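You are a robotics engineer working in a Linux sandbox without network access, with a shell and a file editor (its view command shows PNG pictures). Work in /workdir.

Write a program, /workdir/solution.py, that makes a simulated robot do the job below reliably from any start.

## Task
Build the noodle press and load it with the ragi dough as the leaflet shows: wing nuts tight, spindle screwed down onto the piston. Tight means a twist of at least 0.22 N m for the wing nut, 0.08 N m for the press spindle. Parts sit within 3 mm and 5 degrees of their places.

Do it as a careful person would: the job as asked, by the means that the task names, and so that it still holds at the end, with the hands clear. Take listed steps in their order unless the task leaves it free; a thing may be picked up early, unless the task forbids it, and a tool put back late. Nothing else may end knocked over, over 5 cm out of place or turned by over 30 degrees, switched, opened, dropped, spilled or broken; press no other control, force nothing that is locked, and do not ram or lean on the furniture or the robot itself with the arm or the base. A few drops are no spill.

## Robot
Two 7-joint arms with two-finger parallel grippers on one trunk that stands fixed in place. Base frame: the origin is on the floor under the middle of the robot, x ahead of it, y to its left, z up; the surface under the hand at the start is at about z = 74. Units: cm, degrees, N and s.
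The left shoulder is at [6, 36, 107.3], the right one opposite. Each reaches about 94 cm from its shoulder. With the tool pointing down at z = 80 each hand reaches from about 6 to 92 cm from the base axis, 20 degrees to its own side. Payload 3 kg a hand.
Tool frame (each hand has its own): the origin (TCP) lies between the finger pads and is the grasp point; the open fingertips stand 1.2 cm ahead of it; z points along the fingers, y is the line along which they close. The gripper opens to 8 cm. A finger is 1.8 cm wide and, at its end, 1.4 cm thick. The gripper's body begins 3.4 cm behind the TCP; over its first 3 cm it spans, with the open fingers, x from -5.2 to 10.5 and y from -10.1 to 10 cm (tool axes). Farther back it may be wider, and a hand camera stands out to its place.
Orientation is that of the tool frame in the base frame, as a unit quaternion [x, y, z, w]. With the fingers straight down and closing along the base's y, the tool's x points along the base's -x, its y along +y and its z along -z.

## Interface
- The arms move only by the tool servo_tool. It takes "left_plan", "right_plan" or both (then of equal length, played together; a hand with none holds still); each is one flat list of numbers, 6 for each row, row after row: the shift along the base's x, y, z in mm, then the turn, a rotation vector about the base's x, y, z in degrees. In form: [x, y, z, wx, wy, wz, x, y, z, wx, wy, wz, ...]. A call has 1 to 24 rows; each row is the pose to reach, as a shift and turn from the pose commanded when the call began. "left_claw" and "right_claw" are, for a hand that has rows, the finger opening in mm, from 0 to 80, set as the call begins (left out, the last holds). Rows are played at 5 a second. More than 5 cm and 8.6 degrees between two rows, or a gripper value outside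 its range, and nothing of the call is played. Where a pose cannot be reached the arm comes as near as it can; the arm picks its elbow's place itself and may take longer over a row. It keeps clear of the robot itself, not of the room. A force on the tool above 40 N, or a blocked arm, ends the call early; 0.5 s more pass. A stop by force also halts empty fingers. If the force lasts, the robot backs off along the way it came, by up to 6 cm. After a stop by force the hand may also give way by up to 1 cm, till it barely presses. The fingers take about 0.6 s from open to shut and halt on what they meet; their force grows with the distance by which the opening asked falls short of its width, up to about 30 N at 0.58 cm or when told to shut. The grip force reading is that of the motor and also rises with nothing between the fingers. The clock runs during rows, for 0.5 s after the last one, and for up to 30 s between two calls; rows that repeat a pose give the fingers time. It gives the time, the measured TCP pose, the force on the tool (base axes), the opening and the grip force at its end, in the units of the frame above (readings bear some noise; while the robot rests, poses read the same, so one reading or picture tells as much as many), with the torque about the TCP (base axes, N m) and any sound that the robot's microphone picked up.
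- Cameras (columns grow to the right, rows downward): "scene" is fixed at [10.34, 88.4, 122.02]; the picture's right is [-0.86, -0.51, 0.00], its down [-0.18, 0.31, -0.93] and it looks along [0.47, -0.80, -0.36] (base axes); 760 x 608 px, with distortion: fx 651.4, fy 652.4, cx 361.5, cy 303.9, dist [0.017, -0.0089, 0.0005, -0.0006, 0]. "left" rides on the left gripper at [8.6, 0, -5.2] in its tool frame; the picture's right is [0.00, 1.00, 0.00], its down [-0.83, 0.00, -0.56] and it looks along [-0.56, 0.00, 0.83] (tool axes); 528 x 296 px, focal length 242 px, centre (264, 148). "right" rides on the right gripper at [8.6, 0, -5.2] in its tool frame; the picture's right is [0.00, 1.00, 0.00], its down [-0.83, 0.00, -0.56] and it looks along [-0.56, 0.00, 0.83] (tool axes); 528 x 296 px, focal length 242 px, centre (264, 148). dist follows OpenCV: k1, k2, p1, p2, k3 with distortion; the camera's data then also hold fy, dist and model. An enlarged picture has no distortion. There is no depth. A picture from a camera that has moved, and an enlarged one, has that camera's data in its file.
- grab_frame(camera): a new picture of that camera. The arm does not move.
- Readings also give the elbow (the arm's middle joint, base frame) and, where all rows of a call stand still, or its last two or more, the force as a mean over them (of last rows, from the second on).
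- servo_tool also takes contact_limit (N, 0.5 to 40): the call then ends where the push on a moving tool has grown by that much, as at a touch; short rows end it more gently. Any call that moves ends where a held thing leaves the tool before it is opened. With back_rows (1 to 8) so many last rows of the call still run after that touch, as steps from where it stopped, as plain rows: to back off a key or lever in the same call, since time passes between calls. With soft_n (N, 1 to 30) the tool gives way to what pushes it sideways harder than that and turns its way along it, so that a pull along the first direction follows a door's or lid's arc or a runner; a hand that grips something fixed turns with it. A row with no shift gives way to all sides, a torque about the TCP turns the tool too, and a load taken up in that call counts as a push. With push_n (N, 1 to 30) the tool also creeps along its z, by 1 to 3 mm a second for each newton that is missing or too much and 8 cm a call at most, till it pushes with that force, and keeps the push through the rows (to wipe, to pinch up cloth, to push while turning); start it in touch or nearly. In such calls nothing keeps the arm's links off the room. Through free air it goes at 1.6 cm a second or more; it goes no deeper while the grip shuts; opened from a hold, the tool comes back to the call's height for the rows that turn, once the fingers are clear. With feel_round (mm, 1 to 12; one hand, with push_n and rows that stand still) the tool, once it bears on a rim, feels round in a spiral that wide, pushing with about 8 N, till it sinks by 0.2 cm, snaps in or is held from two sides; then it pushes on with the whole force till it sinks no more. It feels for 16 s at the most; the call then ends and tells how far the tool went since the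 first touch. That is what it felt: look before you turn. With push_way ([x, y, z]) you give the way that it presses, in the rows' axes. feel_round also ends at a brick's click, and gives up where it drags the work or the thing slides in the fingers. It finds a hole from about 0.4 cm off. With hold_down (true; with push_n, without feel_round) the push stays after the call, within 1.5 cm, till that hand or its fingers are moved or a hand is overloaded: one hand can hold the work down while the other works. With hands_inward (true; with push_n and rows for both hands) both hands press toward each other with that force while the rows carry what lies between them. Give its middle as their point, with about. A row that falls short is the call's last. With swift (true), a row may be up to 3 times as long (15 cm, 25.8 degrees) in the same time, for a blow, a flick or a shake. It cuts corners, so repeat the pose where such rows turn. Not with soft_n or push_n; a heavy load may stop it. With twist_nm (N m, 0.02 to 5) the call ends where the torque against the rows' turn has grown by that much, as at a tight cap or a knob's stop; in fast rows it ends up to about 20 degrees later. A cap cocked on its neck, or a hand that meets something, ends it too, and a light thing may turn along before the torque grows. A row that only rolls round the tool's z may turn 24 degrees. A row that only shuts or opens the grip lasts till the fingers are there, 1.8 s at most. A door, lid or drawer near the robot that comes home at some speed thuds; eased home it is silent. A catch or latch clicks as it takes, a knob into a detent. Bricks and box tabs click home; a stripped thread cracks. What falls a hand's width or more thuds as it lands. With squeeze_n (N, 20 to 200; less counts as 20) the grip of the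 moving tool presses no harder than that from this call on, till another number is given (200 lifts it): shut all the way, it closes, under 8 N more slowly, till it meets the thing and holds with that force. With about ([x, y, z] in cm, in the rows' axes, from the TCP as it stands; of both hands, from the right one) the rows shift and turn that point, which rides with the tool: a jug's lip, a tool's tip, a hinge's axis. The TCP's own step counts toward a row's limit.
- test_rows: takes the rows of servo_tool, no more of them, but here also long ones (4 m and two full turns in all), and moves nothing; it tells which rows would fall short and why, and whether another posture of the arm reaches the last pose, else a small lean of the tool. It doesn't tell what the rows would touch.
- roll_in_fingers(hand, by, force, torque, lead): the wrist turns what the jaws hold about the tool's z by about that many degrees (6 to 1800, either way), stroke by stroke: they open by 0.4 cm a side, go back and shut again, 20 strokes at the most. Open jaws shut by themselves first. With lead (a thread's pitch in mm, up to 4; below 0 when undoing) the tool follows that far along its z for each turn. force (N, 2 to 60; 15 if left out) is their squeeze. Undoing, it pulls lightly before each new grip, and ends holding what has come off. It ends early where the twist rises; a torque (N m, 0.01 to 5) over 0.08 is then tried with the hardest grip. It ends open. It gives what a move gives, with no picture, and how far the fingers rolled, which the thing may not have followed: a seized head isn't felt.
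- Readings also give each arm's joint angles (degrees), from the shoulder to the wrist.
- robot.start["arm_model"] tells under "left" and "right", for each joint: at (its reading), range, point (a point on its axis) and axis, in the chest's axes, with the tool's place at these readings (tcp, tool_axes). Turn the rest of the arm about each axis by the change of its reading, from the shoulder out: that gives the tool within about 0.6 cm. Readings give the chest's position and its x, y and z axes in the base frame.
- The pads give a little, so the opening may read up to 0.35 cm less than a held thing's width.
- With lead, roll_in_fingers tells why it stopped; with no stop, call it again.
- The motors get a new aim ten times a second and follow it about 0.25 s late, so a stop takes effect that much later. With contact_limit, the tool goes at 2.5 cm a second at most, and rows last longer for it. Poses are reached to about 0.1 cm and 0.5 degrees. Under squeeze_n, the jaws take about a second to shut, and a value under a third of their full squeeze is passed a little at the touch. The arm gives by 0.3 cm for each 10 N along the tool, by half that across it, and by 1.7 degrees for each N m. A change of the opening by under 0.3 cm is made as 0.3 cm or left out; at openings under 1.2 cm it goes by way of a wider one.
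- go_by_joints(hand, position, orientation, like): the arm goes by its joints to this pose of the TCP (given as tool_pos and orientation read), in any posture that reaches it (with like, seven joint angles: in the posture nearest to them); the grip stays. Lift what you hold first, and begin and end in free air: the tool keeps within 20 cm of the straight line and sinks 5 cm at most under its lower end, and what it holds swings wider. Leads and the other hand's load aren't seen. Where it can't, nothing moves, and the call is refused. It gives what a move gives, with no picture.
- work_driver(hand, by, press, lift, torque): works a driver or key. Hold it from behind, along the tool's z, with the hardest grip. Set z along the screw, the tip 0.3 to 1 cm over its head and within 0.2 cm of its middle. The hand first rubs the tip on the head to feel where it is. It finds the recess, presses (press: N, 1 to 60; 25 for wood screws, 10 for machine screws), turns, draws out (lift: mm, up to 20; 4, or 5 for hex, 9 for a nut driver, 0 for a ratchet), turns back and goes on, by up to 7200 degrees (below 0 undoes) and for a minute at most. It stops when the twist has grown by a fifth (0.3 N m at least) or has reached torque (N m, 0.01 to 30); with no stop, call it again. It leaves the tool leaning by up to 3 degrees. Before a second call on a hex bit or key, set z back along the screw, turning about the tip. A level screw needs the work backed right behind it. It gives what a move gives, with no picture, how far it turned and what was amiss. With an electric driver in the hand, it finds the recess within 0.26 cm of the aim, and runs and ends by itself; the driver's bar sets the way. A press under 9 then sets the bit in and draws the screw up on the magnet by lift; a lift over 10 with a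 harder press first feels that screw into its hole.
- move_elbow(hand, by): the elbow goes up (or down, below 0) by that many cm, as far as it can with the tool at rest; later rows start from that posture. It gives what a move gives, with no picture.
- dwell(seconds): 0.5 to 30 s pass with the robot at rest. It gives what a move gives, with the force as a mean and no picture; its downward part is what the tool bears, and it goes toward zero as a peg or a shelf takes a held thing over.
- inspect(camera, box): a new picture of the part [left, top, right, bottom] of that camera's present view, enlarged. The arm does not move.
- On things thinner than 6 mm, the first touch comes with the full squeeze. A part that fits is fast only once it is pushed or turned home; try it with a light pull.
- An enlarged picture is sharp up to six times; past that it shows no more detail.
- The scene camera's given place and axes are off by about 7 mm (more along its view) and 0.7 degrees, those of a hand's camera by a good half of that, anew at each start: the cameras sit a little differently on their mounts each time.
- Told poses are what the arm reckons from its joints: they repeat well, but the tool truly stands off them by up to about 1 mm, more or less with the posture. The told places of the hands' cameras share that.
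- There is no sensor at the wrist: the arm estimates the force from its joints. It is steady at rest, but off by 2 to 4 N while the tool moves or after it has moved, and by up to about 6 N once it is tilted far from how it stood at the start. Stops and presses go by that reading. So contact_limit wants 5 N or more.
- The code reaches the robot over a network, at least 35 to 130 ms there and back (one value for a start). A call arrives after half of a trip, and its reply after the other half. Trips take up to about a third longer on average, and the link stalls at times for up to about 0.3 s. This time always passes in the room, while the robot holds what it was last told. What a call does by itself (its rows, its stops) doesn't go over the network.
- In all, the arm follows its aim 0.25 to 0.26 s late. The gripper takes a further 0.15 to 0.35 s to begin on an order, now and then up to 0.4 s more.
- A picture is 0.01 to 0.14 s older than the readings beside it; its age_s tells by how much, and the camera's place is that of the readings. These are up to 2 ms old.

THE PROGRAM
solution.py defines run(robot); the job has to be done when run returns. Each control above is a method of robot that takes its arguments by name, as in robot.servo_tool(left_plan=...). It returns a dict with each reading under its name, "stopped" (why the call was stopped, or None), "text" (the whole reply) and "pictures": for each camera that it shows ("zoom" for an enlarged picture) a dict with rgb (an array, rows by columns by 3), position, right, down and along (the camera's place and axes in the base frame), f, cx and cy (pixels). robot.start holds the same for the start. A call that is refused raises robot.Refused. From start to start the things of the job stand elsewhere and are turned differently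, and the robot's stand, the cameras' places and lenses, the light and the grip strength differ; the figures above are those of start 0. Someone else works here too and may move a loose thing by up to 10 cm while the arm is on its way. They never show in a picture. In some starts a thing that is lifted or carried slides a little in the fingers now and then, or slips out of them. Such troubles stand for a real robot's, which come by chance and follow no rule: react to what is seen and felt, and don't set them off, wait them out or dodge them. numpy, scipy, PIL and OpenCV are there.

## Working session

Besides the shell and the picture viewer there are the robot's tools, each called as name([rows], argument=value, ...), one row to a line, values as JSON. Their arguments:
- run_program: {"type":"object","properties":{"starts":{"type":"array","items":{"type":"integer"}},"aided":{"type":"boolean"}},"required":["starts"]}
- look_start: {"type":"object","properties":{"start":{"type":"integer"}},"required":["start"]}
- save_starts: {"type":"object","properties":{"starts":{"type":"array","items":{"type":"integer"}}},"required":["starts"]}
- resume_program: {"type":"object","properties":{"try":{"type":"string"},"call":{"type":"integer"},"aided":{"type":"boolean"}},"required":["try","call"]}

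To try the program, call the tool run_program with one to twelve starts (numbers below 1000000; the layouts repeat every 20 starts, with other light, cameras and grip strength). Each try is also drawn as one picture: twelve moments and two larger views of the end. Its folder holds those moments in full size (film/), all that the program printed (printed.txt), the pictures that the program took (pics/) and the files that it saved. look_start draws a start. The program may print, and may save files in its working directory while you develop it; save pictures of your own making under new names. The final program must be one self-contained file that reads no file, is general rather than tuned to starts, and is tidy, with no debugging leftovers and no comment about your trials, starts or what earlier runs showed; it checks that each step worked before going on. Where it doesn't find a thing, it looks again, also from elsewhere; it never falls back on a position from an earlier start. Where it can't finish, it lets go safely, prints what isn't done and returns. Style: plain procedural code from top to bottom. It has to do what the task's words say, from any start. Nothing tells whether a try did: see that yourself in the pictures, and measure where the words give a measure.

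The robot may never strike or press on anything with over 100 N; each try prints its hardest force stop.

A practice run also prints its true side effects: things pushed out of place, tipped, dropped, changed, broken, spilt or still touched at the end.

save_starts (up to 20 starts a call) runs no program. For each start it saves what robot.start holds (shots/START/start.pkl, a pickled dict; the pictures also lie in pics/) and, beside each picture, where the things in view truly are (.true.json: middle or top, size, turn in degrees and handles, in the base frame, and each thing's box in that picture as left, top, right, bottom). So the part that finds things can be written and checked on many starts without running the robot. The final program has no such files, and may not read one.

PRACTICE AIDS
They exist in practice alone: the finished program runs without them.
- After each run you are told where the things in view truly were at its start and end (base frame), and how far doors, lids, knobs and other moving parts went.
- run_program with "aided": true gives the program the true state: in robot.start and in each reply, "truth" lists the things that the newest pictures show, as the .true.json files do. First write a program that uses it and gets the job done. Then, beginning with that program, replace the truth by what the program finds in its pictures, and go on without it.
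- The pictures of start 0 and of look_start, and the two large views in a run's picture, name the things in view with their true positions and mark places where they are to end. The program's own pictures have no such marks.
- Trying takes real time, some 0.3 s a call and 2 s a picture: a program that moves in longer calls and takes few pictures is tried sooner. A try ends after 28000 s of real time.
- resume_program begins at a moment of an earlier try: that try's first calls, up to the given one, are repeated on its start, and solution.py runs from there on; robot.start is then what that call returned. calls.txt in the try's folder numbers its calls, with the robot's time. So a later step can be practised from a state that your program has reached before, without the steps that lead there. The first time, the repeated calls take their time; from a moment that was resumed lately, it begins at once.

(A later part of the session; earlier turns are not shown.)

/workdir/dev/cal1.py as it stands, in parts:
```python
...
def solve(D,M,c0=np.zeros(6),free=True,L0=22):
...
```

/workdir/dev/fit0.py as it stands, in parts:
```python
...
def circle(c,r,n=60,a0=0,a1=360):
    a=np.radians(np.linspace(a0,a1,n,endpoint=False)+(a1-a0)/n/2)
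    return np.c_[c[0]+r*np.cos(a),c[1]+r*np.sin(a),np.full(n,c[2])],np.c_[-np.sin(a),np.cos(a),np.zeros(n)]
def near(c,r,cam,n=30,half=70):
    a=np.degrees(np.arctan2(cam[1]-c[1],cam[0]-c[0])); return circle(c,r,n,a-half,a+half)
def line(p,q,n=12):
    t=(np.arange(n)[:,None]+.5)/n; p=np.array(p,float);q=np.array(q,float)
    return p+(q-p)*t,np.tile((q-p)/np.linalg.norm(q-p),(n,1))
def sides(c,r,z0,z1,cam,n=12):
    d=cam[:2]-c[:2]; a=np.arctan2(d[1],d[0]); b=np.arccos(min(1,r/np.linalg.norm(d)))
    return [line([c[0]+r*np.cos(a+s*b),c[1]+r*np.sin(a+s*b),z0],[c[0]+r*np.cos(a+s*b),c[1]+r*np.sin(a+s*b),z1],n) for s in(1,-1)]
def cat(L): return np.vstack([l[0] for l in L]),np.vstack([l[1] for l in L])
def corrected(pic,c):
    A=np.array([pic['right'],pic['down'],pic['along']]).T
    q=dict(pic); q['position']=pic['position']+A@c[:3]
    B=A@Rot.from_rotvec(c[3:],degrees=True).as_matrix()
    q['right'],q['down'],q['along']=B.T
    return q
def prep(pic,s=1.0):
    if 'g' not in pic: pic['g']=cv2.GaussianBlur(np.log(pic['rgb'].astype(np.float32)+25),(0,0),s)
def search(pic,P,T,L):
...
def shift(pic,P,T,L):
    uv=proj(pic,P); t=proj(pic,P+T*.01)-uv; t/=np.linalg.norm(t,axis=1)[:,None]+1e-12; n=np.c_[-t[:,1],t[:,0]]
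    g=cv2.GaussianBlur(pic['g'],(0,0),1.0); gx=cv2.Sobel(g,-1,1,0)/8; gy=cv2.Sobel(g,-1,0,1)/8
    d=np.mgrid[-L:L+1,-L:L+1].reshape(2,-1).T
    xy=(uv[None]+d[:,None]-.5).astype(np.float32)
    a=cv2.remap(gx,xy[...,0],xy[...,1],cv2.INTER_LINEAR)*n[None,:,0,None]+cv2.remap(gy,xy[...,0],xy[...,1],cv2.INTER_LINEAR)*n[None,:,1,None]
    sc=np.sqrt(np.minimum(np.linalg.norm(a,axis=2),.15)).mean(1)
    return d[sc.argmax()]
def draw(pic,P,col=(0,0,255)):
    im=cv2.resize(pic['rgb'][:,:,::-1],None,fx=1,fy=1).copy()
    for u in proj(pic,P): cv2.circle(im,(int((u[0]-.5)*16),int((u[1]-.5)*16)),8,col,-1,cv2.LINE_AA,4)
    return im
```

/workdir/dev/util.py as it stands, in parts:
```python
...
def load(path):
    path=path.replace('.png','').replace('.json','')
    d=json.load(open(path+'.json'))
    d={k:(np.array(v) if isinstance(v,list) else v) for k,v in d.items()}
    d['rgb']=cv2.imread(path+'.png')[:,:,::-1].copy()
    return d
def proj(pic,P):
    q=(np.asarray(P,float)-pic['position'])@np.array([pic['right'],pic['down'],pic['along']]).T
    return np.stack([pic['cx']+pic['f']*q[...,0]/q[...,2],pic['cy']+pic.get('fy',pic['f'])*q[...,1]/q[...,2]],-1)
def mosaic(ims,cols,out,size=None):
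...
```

run_program(starts=[7,11], aided=true)

```text
start 7: the program ran to its end; ended at 58 s after 92 calls; force stops 0; side effects: none; picture: runs/007_start7/film.png
truly, at the start (base frame, cm): press base middle [65.6, 15.7, 82.0], turned -91.0 degrees; steel noodle dish middle [47.3, 29.6, 75.2], turned 160.0 degrees; barrel cradle middle [72.5, 33.6, 75.8], turned -89.0 degrees; head plate middle [80.0, 53.3, 75.0], turned -100.0 degrees; press barrel middle [72.1, -12.6, 77.0], turned -139.0 degrees; noodle die middle [52.1, -22.8, 74.6], turned 100.0 degrees; ragi dough middle [49.8, -2.7, 75.9], turned -77.0 degrees; brass piston middle [69.8, -0.5, 75.6], turned -20.0 degrees; black press leg middle [43.2, 6.9, 76.7], turned -44.0 degrees; steel press sleeve middle [79.3, 13.8, 77.1], turned 37.0 degrees; black press leg middle [61.8, -24.6, 76.7], turned -165.0 degrees; steel press sleeve middle [78.9, -21.9, 77.1], turned -62.0 degrees; black press leg middle [61.6, -3.4, 76.7], turned 56.0 degrees; steel press sleeve middle [79.7, 3.2, 77.1], turned -42.0 degrees; wing nut middle [51.7, 18.8, 74.9], turned 47.0 degrees; wing nut middle [58.8, -10.2, 74.9], turned 175.0 degrees
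truly, at the end (base frame, cm): press base middle [65.6, 15.7, 82.0], turned -91.0 degrees; steel noodle dish middle [47.3, 29.6, 75.2], turned 160.0 degrees; barrel cradle middle [72.5, 33.6, 75.8], turned -89.0 degrees; head plate middle [80.0, 53.3, 75.0], turned -100.0 degrees; press barrel middle [72.1, -12.6, 77.0], turned -139.0 degrees; noodle die middle [52.1, -22.8, 74.6], turned 100.0 degrees; ragi dough middle [49.8, -2.7, 75.9], turned -77.0 degrees; brass piston middle [69.8, -0.5, 75.6], turned -20.0 degrees; black press leg middle [43.2, 6.9, 76.7], turned -44.0 degrees; steel press sleeve middle [79.3, 13.8, 77.1], turned 37.0 degrees; black press leg middle [61.8, -24.6, 76.7], turned -165.0 degrees; steel press sleeve middle [78.9, -21.9, 77.1], turned -62.0 degrees; black press leg middle [61.6, -3.4, 76.7], turned 56.0 degrees; steel press sleeve middle [79.7, 3.2, 77.1], turned -42.0 degrees; wing nut middle [51.7, 18.8, 74.9], turned 47.0 degrees; wing nut middle [58.8, -10.2, 74.9], turned 175.0 degrees

start 11: the program ran to its end; ended at 59 s after 92 calls; force stops 0; side effects: none; picture: runs/007_start11/film.png
truly, at the start (base frame, cm): press base middle [63.0, 25.0, 82.0], turned -90.0 degrees; steel noodle dish middle [44.9, 20.7, 75.2], turned 39.0 degrees; barrel cradle middle [72.2, 43.9, 75.8], turned -99.0 degrees; head plate middle [74.3, 61.3, 75.0], turned 4.0 degrees; press barrel middle [62.9, -18.5, 77.0], turned -113.0 degrees; noodle die middle [60.0, -6.4, 74.6], turned 125.0 degrees; ragi dough middle [49.1, 4.3, 75.9], turned -96.0 degrees; brass piston middle [52.1, -4.8, 75.6], turned -78.0 degrees; black press leg middle [76.2, 21.2, 76.7], turned 104.0 degrees; steel press sleeve middle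 [47.2, -11.3, 77.1], turned -72.0 degrees; black press leg middle [64.8, 11.5, 76.7], turned -20.0 degrees; steel press sleeve middle [84.0, 1.1, 77.1], turned 145.0 degrees; black press leg middle [78.0, 14.8, 76.7], turned -84.0 degrees; steel press sleeve middle [73.5, -5.0, 77.1], turned -53.0 degrees; wing nut middle [81.3, 26.6, 74.9], turned -137.0 degrees; wing nut middle [70.2, 6.3, 74.9], turned -129.0 degrees
truly, at the end (base frame, cm): press base middle [63.0, 25.0, 82.0], turned -90.0 degrees; steel noodle dish middle [44.9, 20.7, 75.2], turned 39.0 degrees; barrel cradle middle [72.2, 43.9, 75.8], turned -99.0 degrees; head plate middle [74.3, 61.3, 75.0], turned 4.0 degrees; press barrel middle [62.9, -18.5, 77.0], turned -113.0 degrees; noodle die middle [60.0, -6.4, 74.6], turned 125.0 degrees; ragi dough middle [49.1, 4.3, 75.9], turned -96.0 degrees; brass piston middle [52.1, -4.8, 75.6], turned -78.0 degrees; black press leg middle [76.2, 21.2, 76.7], turned 104.0 degrees; steel press sleeve middle [47.2, -11.3, 77.1], turned -72.0 degrees; black press leg middle [64.8, 11.5, 76.7], turned -20.0 degrees; steel press sleeve middle [84.0, 1.1, 77.1], turned 145.0 degrees; black press leg middle [78.0, 14.8, 76.7], turned -84.0 degrees; steel press sleeve middle [73.5, -5.0, 77.1], turned -53.0 degrees; wing nut middle [81.3, 26.6, 74.9], turned -137.0 degrees; wing nut middle [70.2, 6.3, 74.9], turned -129.0 degrees
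```

```bash
cd /workdir; ls runs; cat > dev/v2.py <<'E'
import sys,pickle; sys.path.insert(0,'dev')
from util import *
D=pickle.load(open(glob.glob('runs/007*start7/D.pkl')[0],'rb'))
mosaic([d[3]['rgb'][::-1,::-1,::-1] for d in D[:15]],5,'/tmp/a.png',(396,222))
mosaic([d[3]['rgb'][:,:,::-1] for d in D if d[0]=='finger'][:6],3,'/tmp/b.png')
E
rm /tmp/a.png /tmp/b.png; python3 dev/v2.py
```

```text
002_start0
003_start0
004_start0
005_start7
006_start7
007_start11
007_start7
```

View /tmp/a.png

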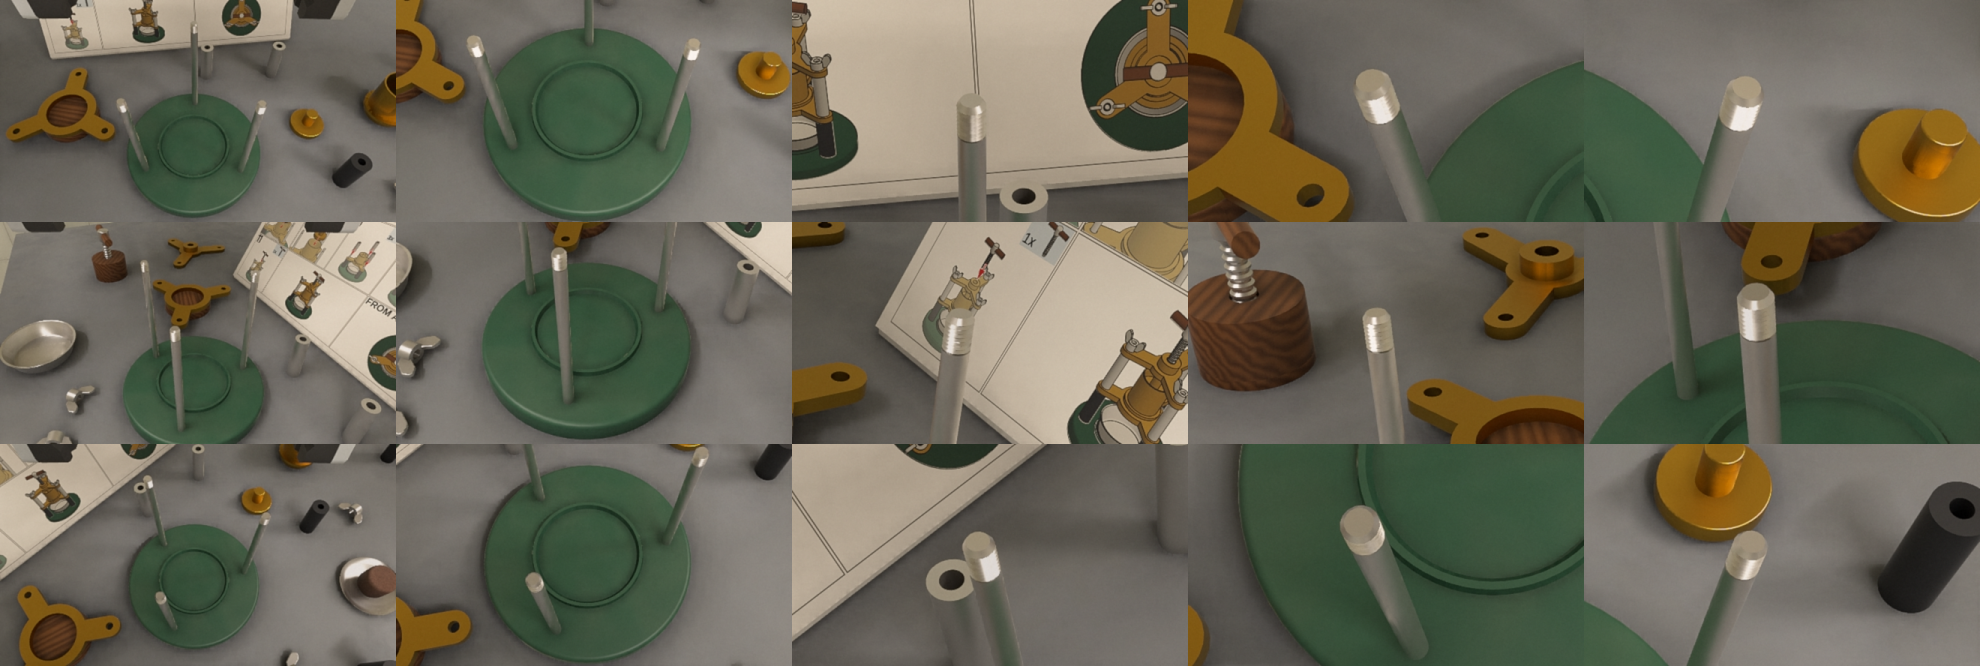

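View /tmp/b.png

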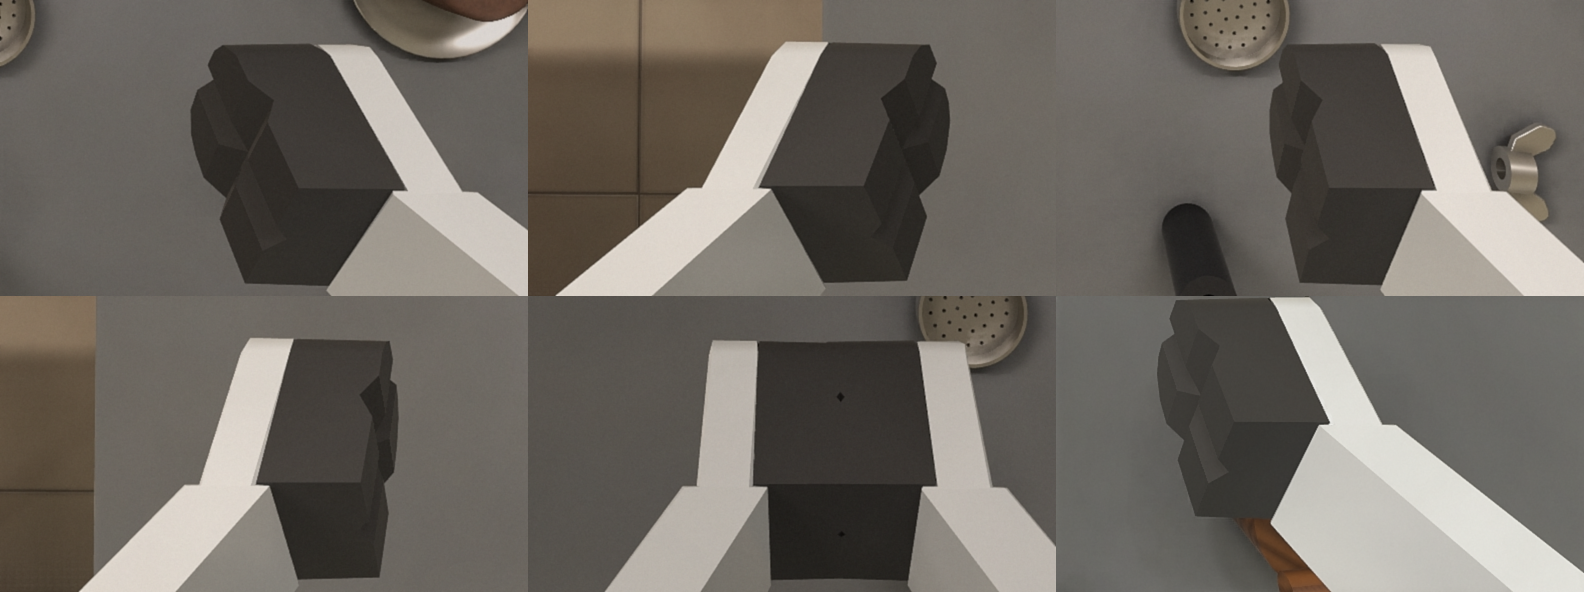

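```bash
cd /workdir; cat > dev/cal2.py <<'E'
from fit0 import *
import os
def m_base(b,g,c,name):
    x,y,z,yaw=b; Rr,rr,rt,ht,Ro,ho,r1,r2,hr,rth,hth=g
    L=[]
    for k in range(3):
        a=np.radians(yaw+120*k); q=np.array([x+Rr*np.cos(a),y+Rr*np.sin(a),z+ht])
        if name.startswith('rod') or name=='base':
            L+=[circle(q,rt,24)]+sides(q,rr,z+ht-4,z+ht-1.3,c,8)+sides(q,rth,z+ht-.9,z+ht-.25,c,4)+[near([q[0],q[1],z+hth],rr,c,8,50)]
        if not name.startswith('rod'): L+=sides(q,rr,z+2,z+7,c,8)
    if not name.startswith('rod'):
        L+=[near([x,y,z+ho],Ro,2*np.array([x,y,0])-c,50,70),circle([x,y,z+hr],r1,60),circle([x,y,z+hr],r2,60)]
    return cat(L)
def m_finger(g,gap):
    xf,zt,yb,yo,zb,xb,xw=g; L=[]
    for s in(1,-1):
        Y=lambda y:s*(gap/2+y)
        L+=[line([xf-.1,Y(.25),zt],[xf-.1,Y(1.25),zt]),line([xw,Y(yb),-.8],[xw,Y(yb),.5]),line([xw,Y(yo),-.7],[xw,Y(yo),.5]),line([xf,Y(.3),zb],[xf,Y(.8),zb],8),line([xb,Y(.15),zb],[xb,Y(.7),zb],8)]
    return cat(L)
NOM=np.array([[0,1,0],[-.8265,0,-.5629],[-.5629,0,.8265]]); NOM/=np.linalg.norm(NOM,axis=1)[:,None]
def toolcam(pic):
    q=dict(pic); q['position']=np.array([8.6,0,-5.2]); q['right'],q['down'],q['along']=NOM; return q
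sets=[]
for st,b in ((7,[65.6,15.7,74,0]),(11,[63,25,74,0])):
    D=pickle.load(open(f'runs/007_start{st}/D.pkl','rb'))
    for h in('right','left'): sets.append(([d for d in D if d[1]==h],b))
for D,b in sets:
    o=[]
    for d in D:
        prep(d[3]); h=d[1]; R=Rot.from_quat(d[4][h+'_orientation']).as_matrix(); p=np.array(d[4][h+'_tool_pos'])
        o.append(np.r_[R.T@(d[3]['position']-p),R.T@d[3]['along'],R.T@d[3]['right']])
    print(np.mean(o,0),np.std(o,0))
g0=np.array([7.0,.4,.28,15.9,8.8,1.5,4.0,4.25,2.0,.4,14.8]); f0=np.array([.9,1.0,.95,1.4,-1,-.9,.9])
def unpack(x): return x[:11],x[11:18],x[18:].reshape(-1,10)
x=np.r_[g0,f0,np.concatenate([np.r_[np.zeros(6),b] for D,b in sets])]
x[18:24]=[-.624,-.165,-.578,-.241,.142,-.542]
def model(x,k,d):
    g,f,c=unpack(x)
    if d[0]=='finger':
        q=corrected(toolcam(d[3]),c[k,:6]); return q,m_finger(f,d[4][d[1]+'_finger_gap'])
    q=corrected(d[3],c[k,:6]); return q,m_base(c[k,6:],g,q['position'],d[0])
if __name__=='__main__':
  for it,L in enumerate((4,4,4,4,4,3,3,2,2)):
    obs=[]
    for k,(D,b) in enumerate(sets):
        for d in D:
            if it<2 and d[0].startswith('rod'): continue
            q,(P,T)=model(x,k,d)
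            if it<4:
                s=shift(q,P,T,(45 if d[0]=='finger' else 14) if it in(0,2) else 6); q['cx']+=s[0]; q['cy']+=s[1]
            obs.append((k,d,search(q,P,T,L*(2 if d[0]=='finger' else 1))))
    def res(x,split=False):
        out=[]
        for k,d,(e,nn,ok) in obs:
            q,(P,T)=model(x,k,d); out.append((((proj(q,P)-e)*nn).sum(1))[ok]*(.5 if d[0]=='finger' else 1))
        if split: return out
        g,f,c=unpack(x)
        return np.concatenate(out+[(g-g0)*2,(f-f0)*2,[(g[3]-15.9)*1e3,(c[:,8].mean()-74)*1e4,(f[0]-f[6])*100],c[:,:6].ravel()*.5])
    for _ in range(3):
        r=res(x); J=np.array([(res(x+1e-4*e)-r)/1e-4 for e in np.eye(len(x))]).T
        w=1/(1+(r/(1.0 if it>3 else 2))**2); w[-45:]=1
        x=x-np.linalg.solve(J.T@(J*w[:,None]),J.T@(w*r))
  g,f,c=unpack(x); print(g,f,c,sep='\n'); print(np.array([np.median(np.abs(r)) if len(r) else -1 for r in res(x,True)]))
  np.save('dev/cal2.npy',x)
  ims=[draw(model(x,0,d)[0],model(x,0,d)[1][0]) for d in sets[0][0]]
  mosaic(ims[:5]+ims[-5:-1],3,'/tmp/a.png')
E
time python3 dev/cal2.py
```

```text
[ 8.635  0.041 -5.232 -0.562 -0.001  0.827 -0.001  1.     0.   ] [0.038 0.022 0.018 0.001 0.001 0.001 0.001 0.    0.001]
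[ 8.614 -0.004 -5.264 -0.561 -0.     0.828 -0.001  1.     0.   ] [0.026 0.031 0.028 0.001 0.001 0.    0.001 0.    0.001]
[ 8.603 -0.051 -5.273 -0.561 -0.001  0.828 -0.     1.     0.001] [0.031 0.026 0.019 0.001 0.001 0.    0.001 0.    0.001]
[ 8.686 -0.015 -5.287 -0.562 -0.001  0.827 -0.     1.     0.001] [0.054 0.024 0.027 0.001 0.001 0.001 0.001 0.    0.001]
[ 6.784  0.396  0.4   15.901  8.761  1.675  4.105  4.464  2.031  0.401 15.02 ]
[ 1.027  0.963  0.828  1.309 -0.895 -0.686  1.029]
[[-0.465 -0.082 -0.01  -0.351 -0.215  0.015 65.573 15.679 74.21  -0.818]
 [ 0.342  0.016 -0.529 -0.082 -0.186 -0.086 65.617 15.711 73.9   -0.878]
 [-0.226  0.145  0.073  0.388  0.243 -0.31  63.058 24.893 73.951 -0.092]
 [ 0.402  0.143 -0.001 -0.02   0.475 -0.063 62.91  24.942 73.94  -0.152]]
[0.546 0.454 0.99  1.319 1.07  0.421 0.486 0.483 0.161 0.566 0.361 0.388 0.405 0.22  0.312 0.39  0.373 0.468 0.245 0.306 0.391 0.254 0.591 0.492 0.642 0.535 1.036 1.165 0.791 1.584 0.186 0.245 0.316
 0.581 0.497 0.405 0.399 0.298 0.266 0.542 0.51  0.508 0.58  0.616 0.932 0.287 0.27  0.262 0.817 0.388 0.611 0.604 1.168 1.037 0.731 0.35  0.502 0.477 0.86  0.376 0.387 0.583 0.479 0.215 0.359 0.246
 0.862 0.768 0.248 0.628 0.334 0.463 0.426 1.177 1.212 0.39  0.514 0.359 0.345 0.283 0.327 0.364 0.899 0.449 1.29  0.357 0.349 0.5   0.305 0.341 0.357 0.388 0.315 0.771 0.669 0.533 0.787 0.588 0.388
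 0.987 0.142 0.508 1.231 1.049 0.617 0.315 0.381 0.543 0.503 0.571 0.582 0.639 1.267 0.717 1.112 0.319 0.392 0.25  0.472 0.594 0.409 0.606 0.544 0.351 0.643 0.426 0.629 0.46  0.884 0.58  0.417 0.629
 0.528 0.827 0.545 1.802 0.234 0.55  0.916 0.544]
real	1m16.409s
user	1m19.187s
sys	0m0.728s
```

View /tmp/a.png

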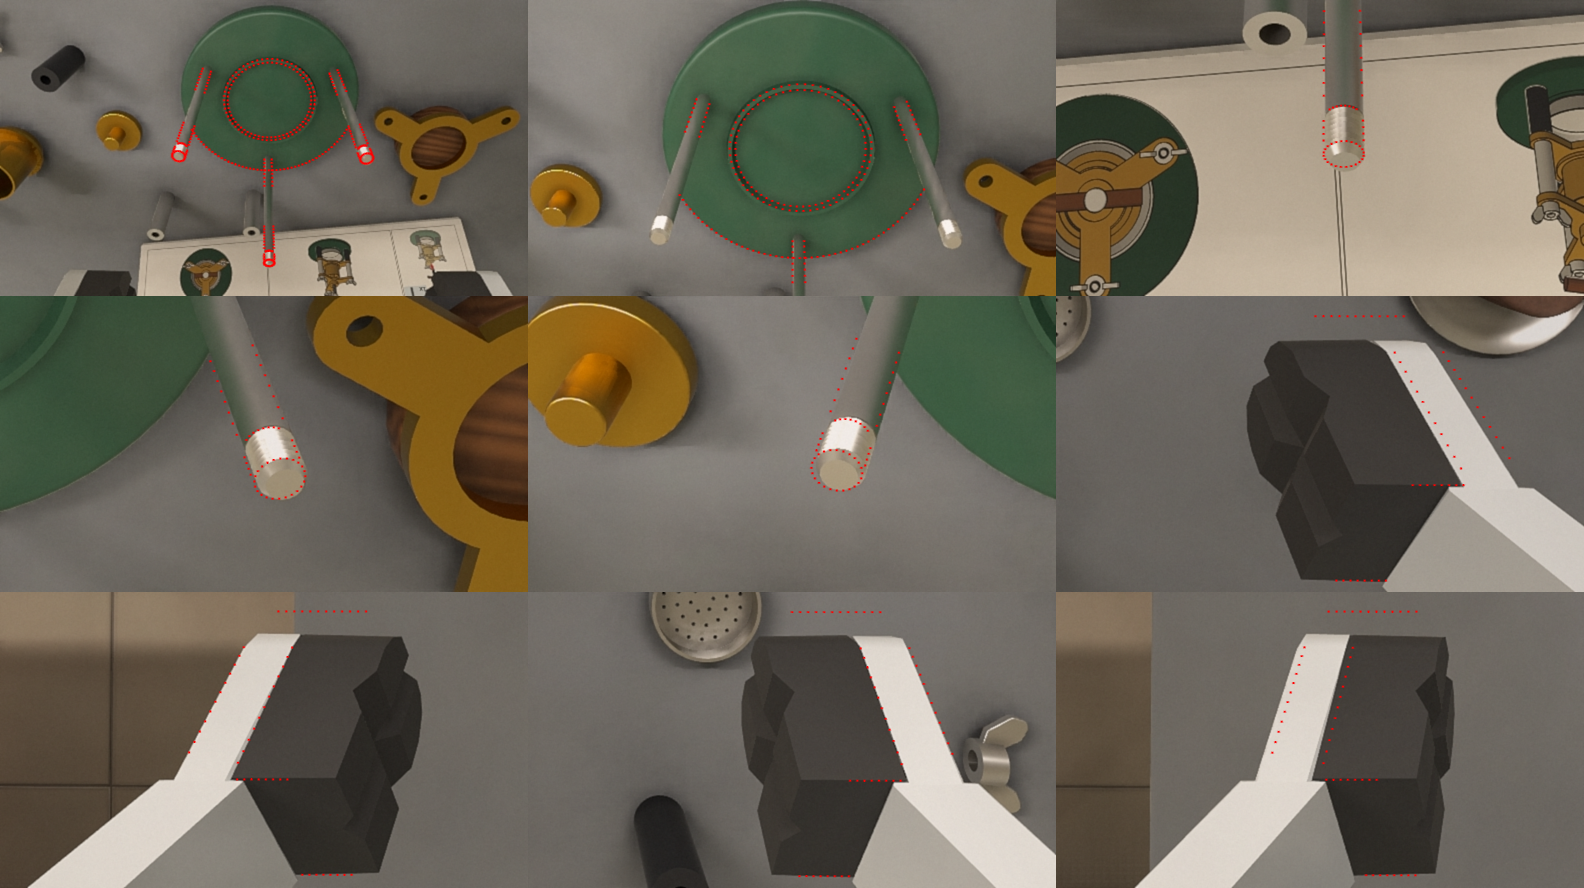

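```bash
cd /workdir; cat > dev/t1.py <<'E'
from fit0 import *
D=pickle.load(open('runs/007_start7/D.pkl','rb'))
F=[d for d in D if d[0]=='finger'][:5]
for d in F: print({k:d[3][k] for k in('f','cx','cy')},d[4]['right_finger_gap'])
def n(i,u,v): p=F[i][3]; return np.array([(u-p['cx'])/p['f'],(v-p['cy'])/p['f']])
feat={'C1':[(0,1,405,190),(1,-1,232,187),(2,1,380,188),(3,-1,257,187),(4,-1,225,189),(4,1,409,189)],
'tipwb':[(0,1,317,45),(1,-1,299,42),(2,1,324,44),(3,-1,293,43),(4,-1,230,45),(4,1,390,46)],
'outer':[(0,1,462,191),(1,-1,175,188),(2,1,435,191),(3,-1,201,189),(4,-1,170,190),(4,1,462,191)],
'back':[(0,1,246,283),(1,-1,380,280),(2,1,244,283),(3,-1,380,281)]}
for k,L in feat.items():
    g=np.array([F[i][4]['right_finger_gap'] for i,s,u,v in L]); s=np.array([l[1] for l in L]); N=np.array([n(i,u,v) for i,s_,u,v in L])
    A=np.c_[s*g/2,s,np.ones(len(s))]; c=np.linalg.lstsq(A,N[:,0],rcond=None)[0]
    d=1/c[0]; v=N[:,1].mean()*d
    print(k,'depth',d,'y',c[1]*d,'off',c[2]*d,'res',(A@c-N[:,0])*1450,'down',v,'tool',np.array([8.6,-5.2])+d*np.array([-.5629,.8265])+v*np.array([-.8265,-.5629]))
E
python3 dev/t1.py
```

```text
{'f': 905.9, 'cx': -202.2, 'cy': -258.2} 8.02
{'f': 905.9, 'cx': 730.2, 'cy': -258.2} 8.02
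{'f': 905.9, 'cx': -3.7, 'cy': -258.2} 3.99
{'f': 905.9, 'cx': 531.7, 'cy': -258.2} 3.99
{'f': 899.5, 'cx': 264.0, 'cy': -254.3} 0.0
C1 depth 7.896742963866151 y 0.8300686495785546 off 0.4718144788565287 res [ 3.473 -4.671 -8.783  7.585 -2.914  5.311] down 3.8902699914304573 tool [ 0.94  -0.863]
tipwb depth 9.205697751330451 y 0.8401837675067186 off 0.4567021037791295 res [ 4.853 -1.836 -6.014  7.43  -5.594  1.161] down 3.066645636960262 tool [0.884 0.682]
outer depth 7.852083549685472 y 1.2962222906189402 off 0.46479175394528344 res [ 2.57  -5.376 -8.589  7.383 -2.007  6.019] down 3.88274590110908 tool [ 0.971 -0.896]
back depth 9.149817042606514 y 0.022020050125313308 off 0.4898621553884706 res [-0.8 -0.8  0.8  0.8] down 5.453630325814535 tool [-1.058 -0.708]
```

```bash
cd /workdir; cat > dev/v2.py <<'E'
import sys,pickle; sys.path.insert(0,'dev')
from util import *
D=pickle.load(open('runs/007_start11/D.pkl','rb'))
ims=[]
for d in [d for d in D if d[0].startswith('rod')][0:36:3][:10]:
    u,v=proj(d[3],d[2]).astype(int); u=np.clip(u,70,528-70); v=np.clip(v,70,296-70)
    ims.append(cv2.resize(d[3]['rgb'][v-70:v+70,u-70:u+70][::-1,::-1,::-1],None,fx=2.5,fy=2.5,interpolation=cv2.INTER_CUBIC))
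mosaic(ims,5,'/tmp/a.png')
E
python3 dev/v2.py
```

```text
(no output)
```

View /tmp/a.png

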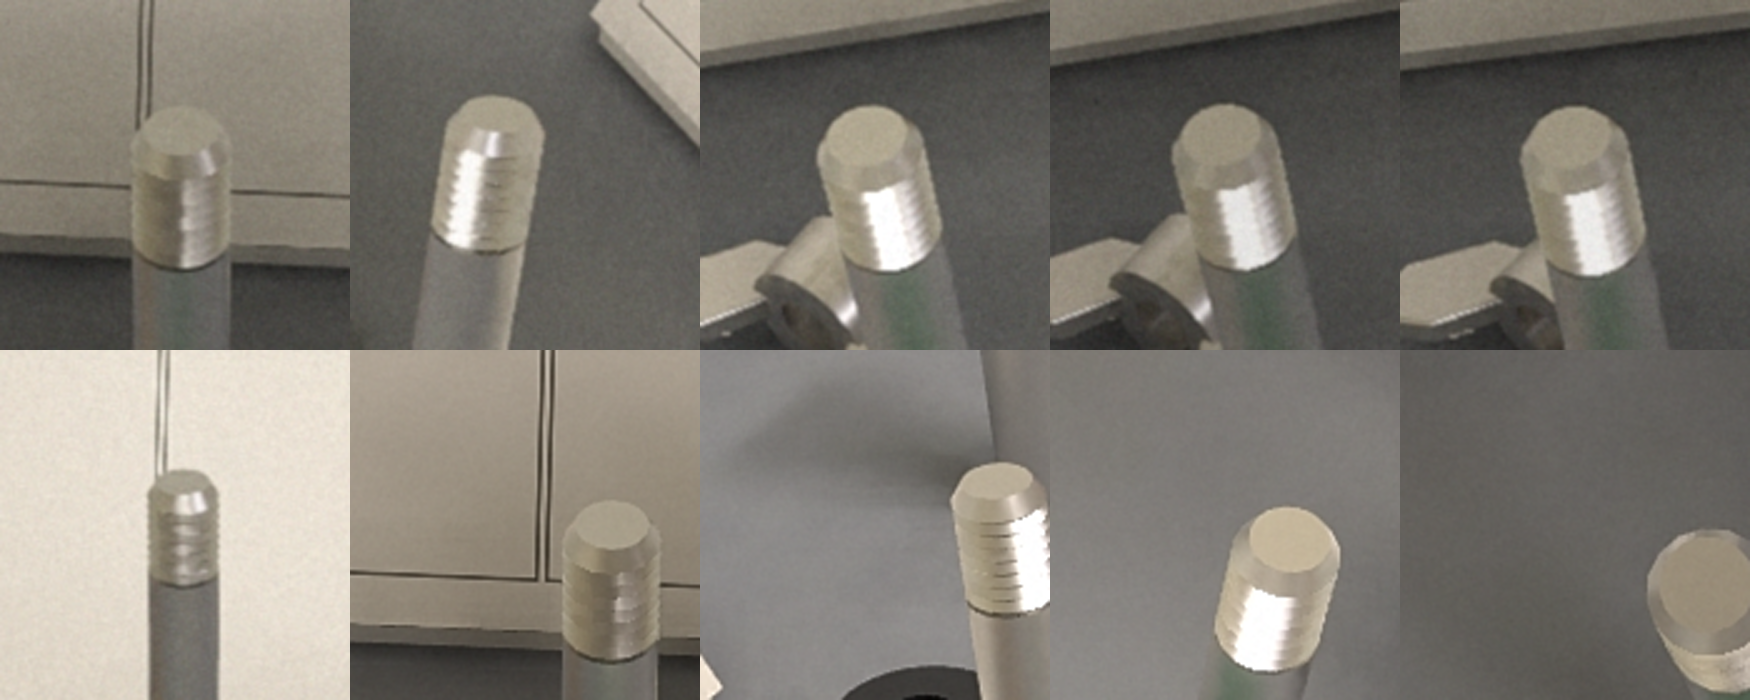

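```bash
cd /workdir; cat > dev/cal3.py <<'E'
from fit0 import *
def steep(c,p): return False
def m_base(p,c,name,S):
    x,y,z,yaw,Rr,rt,ht,hs,hth=p; rr=.4; L=[]
    for k in range(3):
        a=np.radians(yaw+120*k); q=np.array([x+Rr*np.cos(a),y+Rr*np.sin(a),z+ht])
        if name.startswith('rod'):
            L+=[circle(q,rt,24)]+sides(q,rr,z+ht-4,z+ht-.2,c,12)+[near([q[0],q[1],z+hth],rr,c,8,50),near([q[0],q[1],z+hs],rr,c,10,100)]
        else: L+=sides(q,rr,z+2,z+15,c,16)
    return cat(L)
def m_barrel(p,c,n,S):
    x,y,z,ro,ri,rf,zf,zf0=p; return cat([circle([x,y,z],ro),circle([x,y,z],ri)]+([near([x,y,zf],rf,c),near([x,y,zf0],rf,c)]+sides(p,ro,z-3,z,c) if S else []))
def m_die(p,c,n,S):
    x,y,z,ro,ri,z0=p; return cat([circle([x,y,z],ro),circle([x,y,z],ri)]+([near([x,y,z0],ro,c)] if S else []))
def m_tube(p,c,n,S):
    x,y,z,ro,ri,z0=p; return cat([circle([x,y,z],ro),circle([x,y,z],ri,30)]+([near([x,y,z0],ro,c,15)]+sides(p,ro,z0,z,c) if S else []))
def m_piston(p,c,n,S):
    x,y,z,ro,ri,z0,z1=p; return cat([circle([x,y,z],ri,30),circle([x,y,z1],ro)]+([near([x,y,z0],ro,c,25)]+sides(p,ri,z1,z,c,6) if S else []))
def m_dough(p,c,n,S):
    x,y,z,ro,xs,ys,zs,rs=p; return cat([circle([xs,ys,zs],rs),near([x,y,z],ro,2*p[:3]-c,30,80)])
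def m_dish(p,c,n,S):
    x,y,z,ro,ri=p; return cat([circle([x,y,z],ro),circle([x,y,z],ri)])
def m_plate(p,c,n,S):
    x,y,z,yaw,Rr,rh,w,re,ro,ri,zi,rb,a1,a2=p; L=[circle([x,y,zi],ri,40)]
    if 'head' in n: L.append(circle([x,y,zi],rb,40))
    for k,da in enumerate((0,a1,a2)):
        a=yaw+120*k+da; e=np.array([np.cos(np.radians(a)),np.sin(np.radians(a)),0]); f=np.array([-e[1],e[0],0]); o=np.array([x,y,z])
        L+=[circle(o+e*Rr,rh,20),circle(o+e*re,w,16,a-90,a+90),circle(o,ro,12,a+40,a+80)]+[line(o+e*4+s*w*f,o+e*6.7+s*w*f) for s in(1,-1)]
    return cat(L)
def m_finger(g,gap):
    xf,zt,yb,yo,zb,xb=g; L=[]
    for s in(1,-1):
        Y=lambda y:s*(gap/2+y)
        L+=[line([xf,Y(.2),zt],[xf,Y(1.2),zt]),line([xf,Y(yb),-.7],[xf,Y(yb),.5]),line([xf,Y(yo),-.7],[xf,Y(yo),.5]),line([xf,Y(.2),zb],[xf,Y(.7),zb],8),line([xb,Y(.15),zb],[xb,Y(.7),zb],8)]
    return cat(L)
NOM=np.array([[0,1,0],[-.8265,0,-.5629],[-.5629,0,.8265]]); NOM/=np.linalg.norm(NOM,axis=1)[:,None]
def toolcam(pic):
    q=dict(pic); q['position']=np.array([8.6,0,-5.2]); q['right'],q['down'],q['along']=NOM; return q
D=pickle.load(open('runs/006_start7/D.pkl','rb'))+pickle.load(open('runs/007_start7/D.pkl','rb'))
M={'press barrel':(m_barrel,[72.1,-12.6,80,2.7,2.47,3.25,75.5,75.1]),'noodle die':(m_die,[52.1,-22.8,75.2,2.38,2.23,74]),'black press leg':(m_tube,[61.8,-24.6,79.5,1.15,.44,74]),'steel press sleeve':(m_tube,[78.9,-21.9,80.2,.9,.44,74]),'brass piston':(m_piston,[69.7,-.5,77.2,2.35,.78,74.1,74.9]),'ragi dough':(m_dough,[49.8,-2.7,77.4,1.9,49.8,-2.7,74.7,4.3]),
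'base':(m_base,[65.6,15.7,74,-.85,6.8,.29,15.9,15.72,14.85]),'steel noodle dish':(m_dish,[47.3,29.6,76.4,4.95,4.7]),
'barrel cradle':(m_plate,[72.5,33.6,76.2,1,6.8,.45,1.2,6.8,3.9,2.72,76.2,1,0,0]),'head plate':(m_plate,[80,53.3,74.8,-10,6.8,.45,1.2,6.8,2.4,.65,76,1.55,0,0])}
key=lambda n:'base' if n in('base','disc') or n.startswith('rod') else n
D=[d for d in D if key(d[0]) in M or (d[0]=='finger' and d[4][d[1]+'_finger_gap']>7)]
for d in D: prep(d[3])
x=np.r_[[-.55,-.12,-.4,-.3,0,-.3],[.342,.016,-.529,-.082,-.186,-.086],[.9,.75,.88,1.33,-.85,-.9]]; idx={}
for n in M: idx[n]=slice(len(x),len(x)+len(M[n][1])); x=np.r_[x,M[n][1]]
x0=x.copy()
def model(x,d):
    c=x[:6] if d[1]=='right' else x[6:12]
    if d[0]=='finger': return corrected(toolcam(d[3]),c),m_finger(x[12:18],8.0)
    q=corrected(d[3],c); n=key(d[0]); return q,M[n][0](x[idx[n]],q['position'],d[0],d[3]['along'][2]>-.95)
for n in('barrel cradle','head plate'):
    d=[d for d in D if d[0]==n][0]; best=None
    # centre is the centroid of the holes, not of the box
    a=np.radians(x[idx[n]][3]); x[idx[n].start:idx[n].start+2]-=1.7*np.array([np.cos(a),np.sin(a)])
for it,L in enumerate((5,5,4,4,4,3,3,2,2)):
    obs=[]
    for d in D:
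        if it<2 and d[0].startswith('rod'): continue
        q,(P,T)=model(x,d)
        if it<4:
            s=shift(q,P,T,(30 if d[0]=='finger' or key(d[0])!='base' else 10) if it==0 else 6); q['cx']+=s[0]; q['cy']+=s[1]
        obs.append((d,search(q,P,T,L*(3 if d[0]=='finger' else 1))))
    def res(x,split=False):
        out=[]
        for d,(e,nn,ok) in obs:
            q,(P,T)=model(x,d); out.append((((proj(q,P)-e)*nn).sum(1))[ok]*(.5 if d[0]=='finger' else 1))
        if split: return out
        return np.concatenate(out+[(x-x0)*1,[(x[idx['base']][2]-74)*1e3]])
    for _ in range(2):
        r=res(x); J=np.array([(res(x+1e-4*e)-r)/1e-4 for e in np.eye(len(x))]).T
        w=1/(1+(r/(1.0 if it>3 else 3))**2); w[-len(x)-1:]=1
        x=x-np.linalg.solve(J.T@(J*w[:,None]),J.T@(w*r))
print(x[:6],x[6:12],x[12:18],sep='\n')
for n in M: print(n,x[idx[n]])
print([(d[0][:6],round(float(np.median(np.abs(r))),2)) for (d,_),r in zip(obs,res(x,True)) if len(r)])
np.save('dev/cal3.npy',x)
ims=[draw(model(x,d)[0],model(x,d)[1][0]) for d in D if d[0] in('finger','barrel cradle','head plate','press barrel')]
mosaic(ims[:12],3,'/tmp/a.png')
E
time OMP_NUM_THREADS=1 python3 dev/cal3.py
```

```text
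[-0.478 -0.241  0.307 -0.416 -0.103 -0.083]
[ 0.305  0.043 -0.497 -0.031 -0.117 -0.178]
[ 0.703  1.137  0.977  1.476 -0.389 -1.077]
press barrel [ 72.101 -12.563  80.092   2.543   2.543   3.174  75.659  75.253]
noodle die [ 52.038 -22.745  75.354   2.322   2.173  74.301]
black press leg [ 61.822 -24.507  79.588   1.132   0.434  74.151]
steel press sleeve [ 78.875 -21.862  80.314   0.893   0.434  74.164]
brass piston [69.667 -0.403 77.339  2.301  0.777 74.361 75.155]
ragi dough [49.702 -2.743 77.5    1.804 49.75  -2.674 74.776  4.156]
base [65.602 15.715 74.    -0.718  6.774  0.3   15.969 15.804 14.929]
steel noodle dish [47.25  29.637 76.313  4.977  4.673]
barrel cradle [70.868 33.648 76.123  0.388  6.804  0.438  1.3    6.791  3.985  2.811 76.082  1.    -0.622 -0.234]
head plate [78.297 53.66  74.786 -9.757  6.777  0.432  1.296  6.75   2.583  0.733 76.005  1.695 -0.179 -0.051]
[('press ', 0.27), ('press ', 0.3), ('press ', 0.11), ('noodle', 0.39), ('noodle', 0.48), ('noodle', 0.43), ('ragi d', 0.72), ('ragi d', 0.51), ('ragi d', 0.48), ('brass ', 0.58), ('brass ', 0.39), ('brass ', 1.11), ('black ', 0.47), ('black ', 0.26), ('black ', 0.74), ('steel ', 0.99), ('steel ', 0.4), ('steel ', 1.1), ('base', 0.38), ('base', 0.83), ('base', 0.97), ('base', 0.56), ('steel ', 0.34), ('steel ', 0.45), ('steel ', 0.22), ('barrel', 0.77), ('barrel', 0.47), ('barrel', 0.26), ('head p', 0.18), ('head p', 0.32), ('head p', 0.39), ('base', 0.34), ('disc', 0.45), ('rod0', 1.43), ('rod120', 1.25), ('rod240', 1.21), ('base', 0.64), ('disc', 1.1), ('rod0', 0.59), ('rod120', 1.46), ('rod240', 1.27), ('base', 0.47), ('disc', 0.52), ('rod0', 0.28), ('rod120', 0.65), ('rod240', 0.25), ('base', 0.55), ('disc', 0.54), ('rod0', 0.25), ('rod120', 0.62), ('rod240', 0.46), ('base', 0.48), ('disc', 0.16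), ('rod0', 0.3), ('rod120', 0.56), ('rod240', 0.57), ('base', 0.36), ('disc', 0.32), ('rod0', 0.58), ('rod120', 0.84), ('rod240', 0.49), ('finger', 0.39), ('finger', 0.18), ('base', 0.33), ('disc', 0.37), ('rod0', 0.32), ('rod120', 0.55), ('rod240', 0.39), ('base', 0.34), ('disc', 0.36), ('rod0', 1.02), ('rod120', 1.22), ('rod240', 0.91), ('base', 0.31), ('disc', 0.38), ('rod0', 0.67), ('rod120', 1.28), ('rod240', 0.71), ('base', 0.74), ('disc', 0.42), ('rod0', 1.37), ('rod120', 1.31), ('rod240', 0.74), ('base', 0.44), ('disc', 0.55), ('rod0', 0.27), ('rod120', 0.24), ('rod240', 0.25), ('base', 0.47), ('disc', 0.41), ('rod0', 0.57), ('rod120', 0.34), ('rod240', 0.32), ('finger', 0.27), ('finger', 0.38)]
real	0m36.901s
user	0m36.455s
sys	0m0.468s
```

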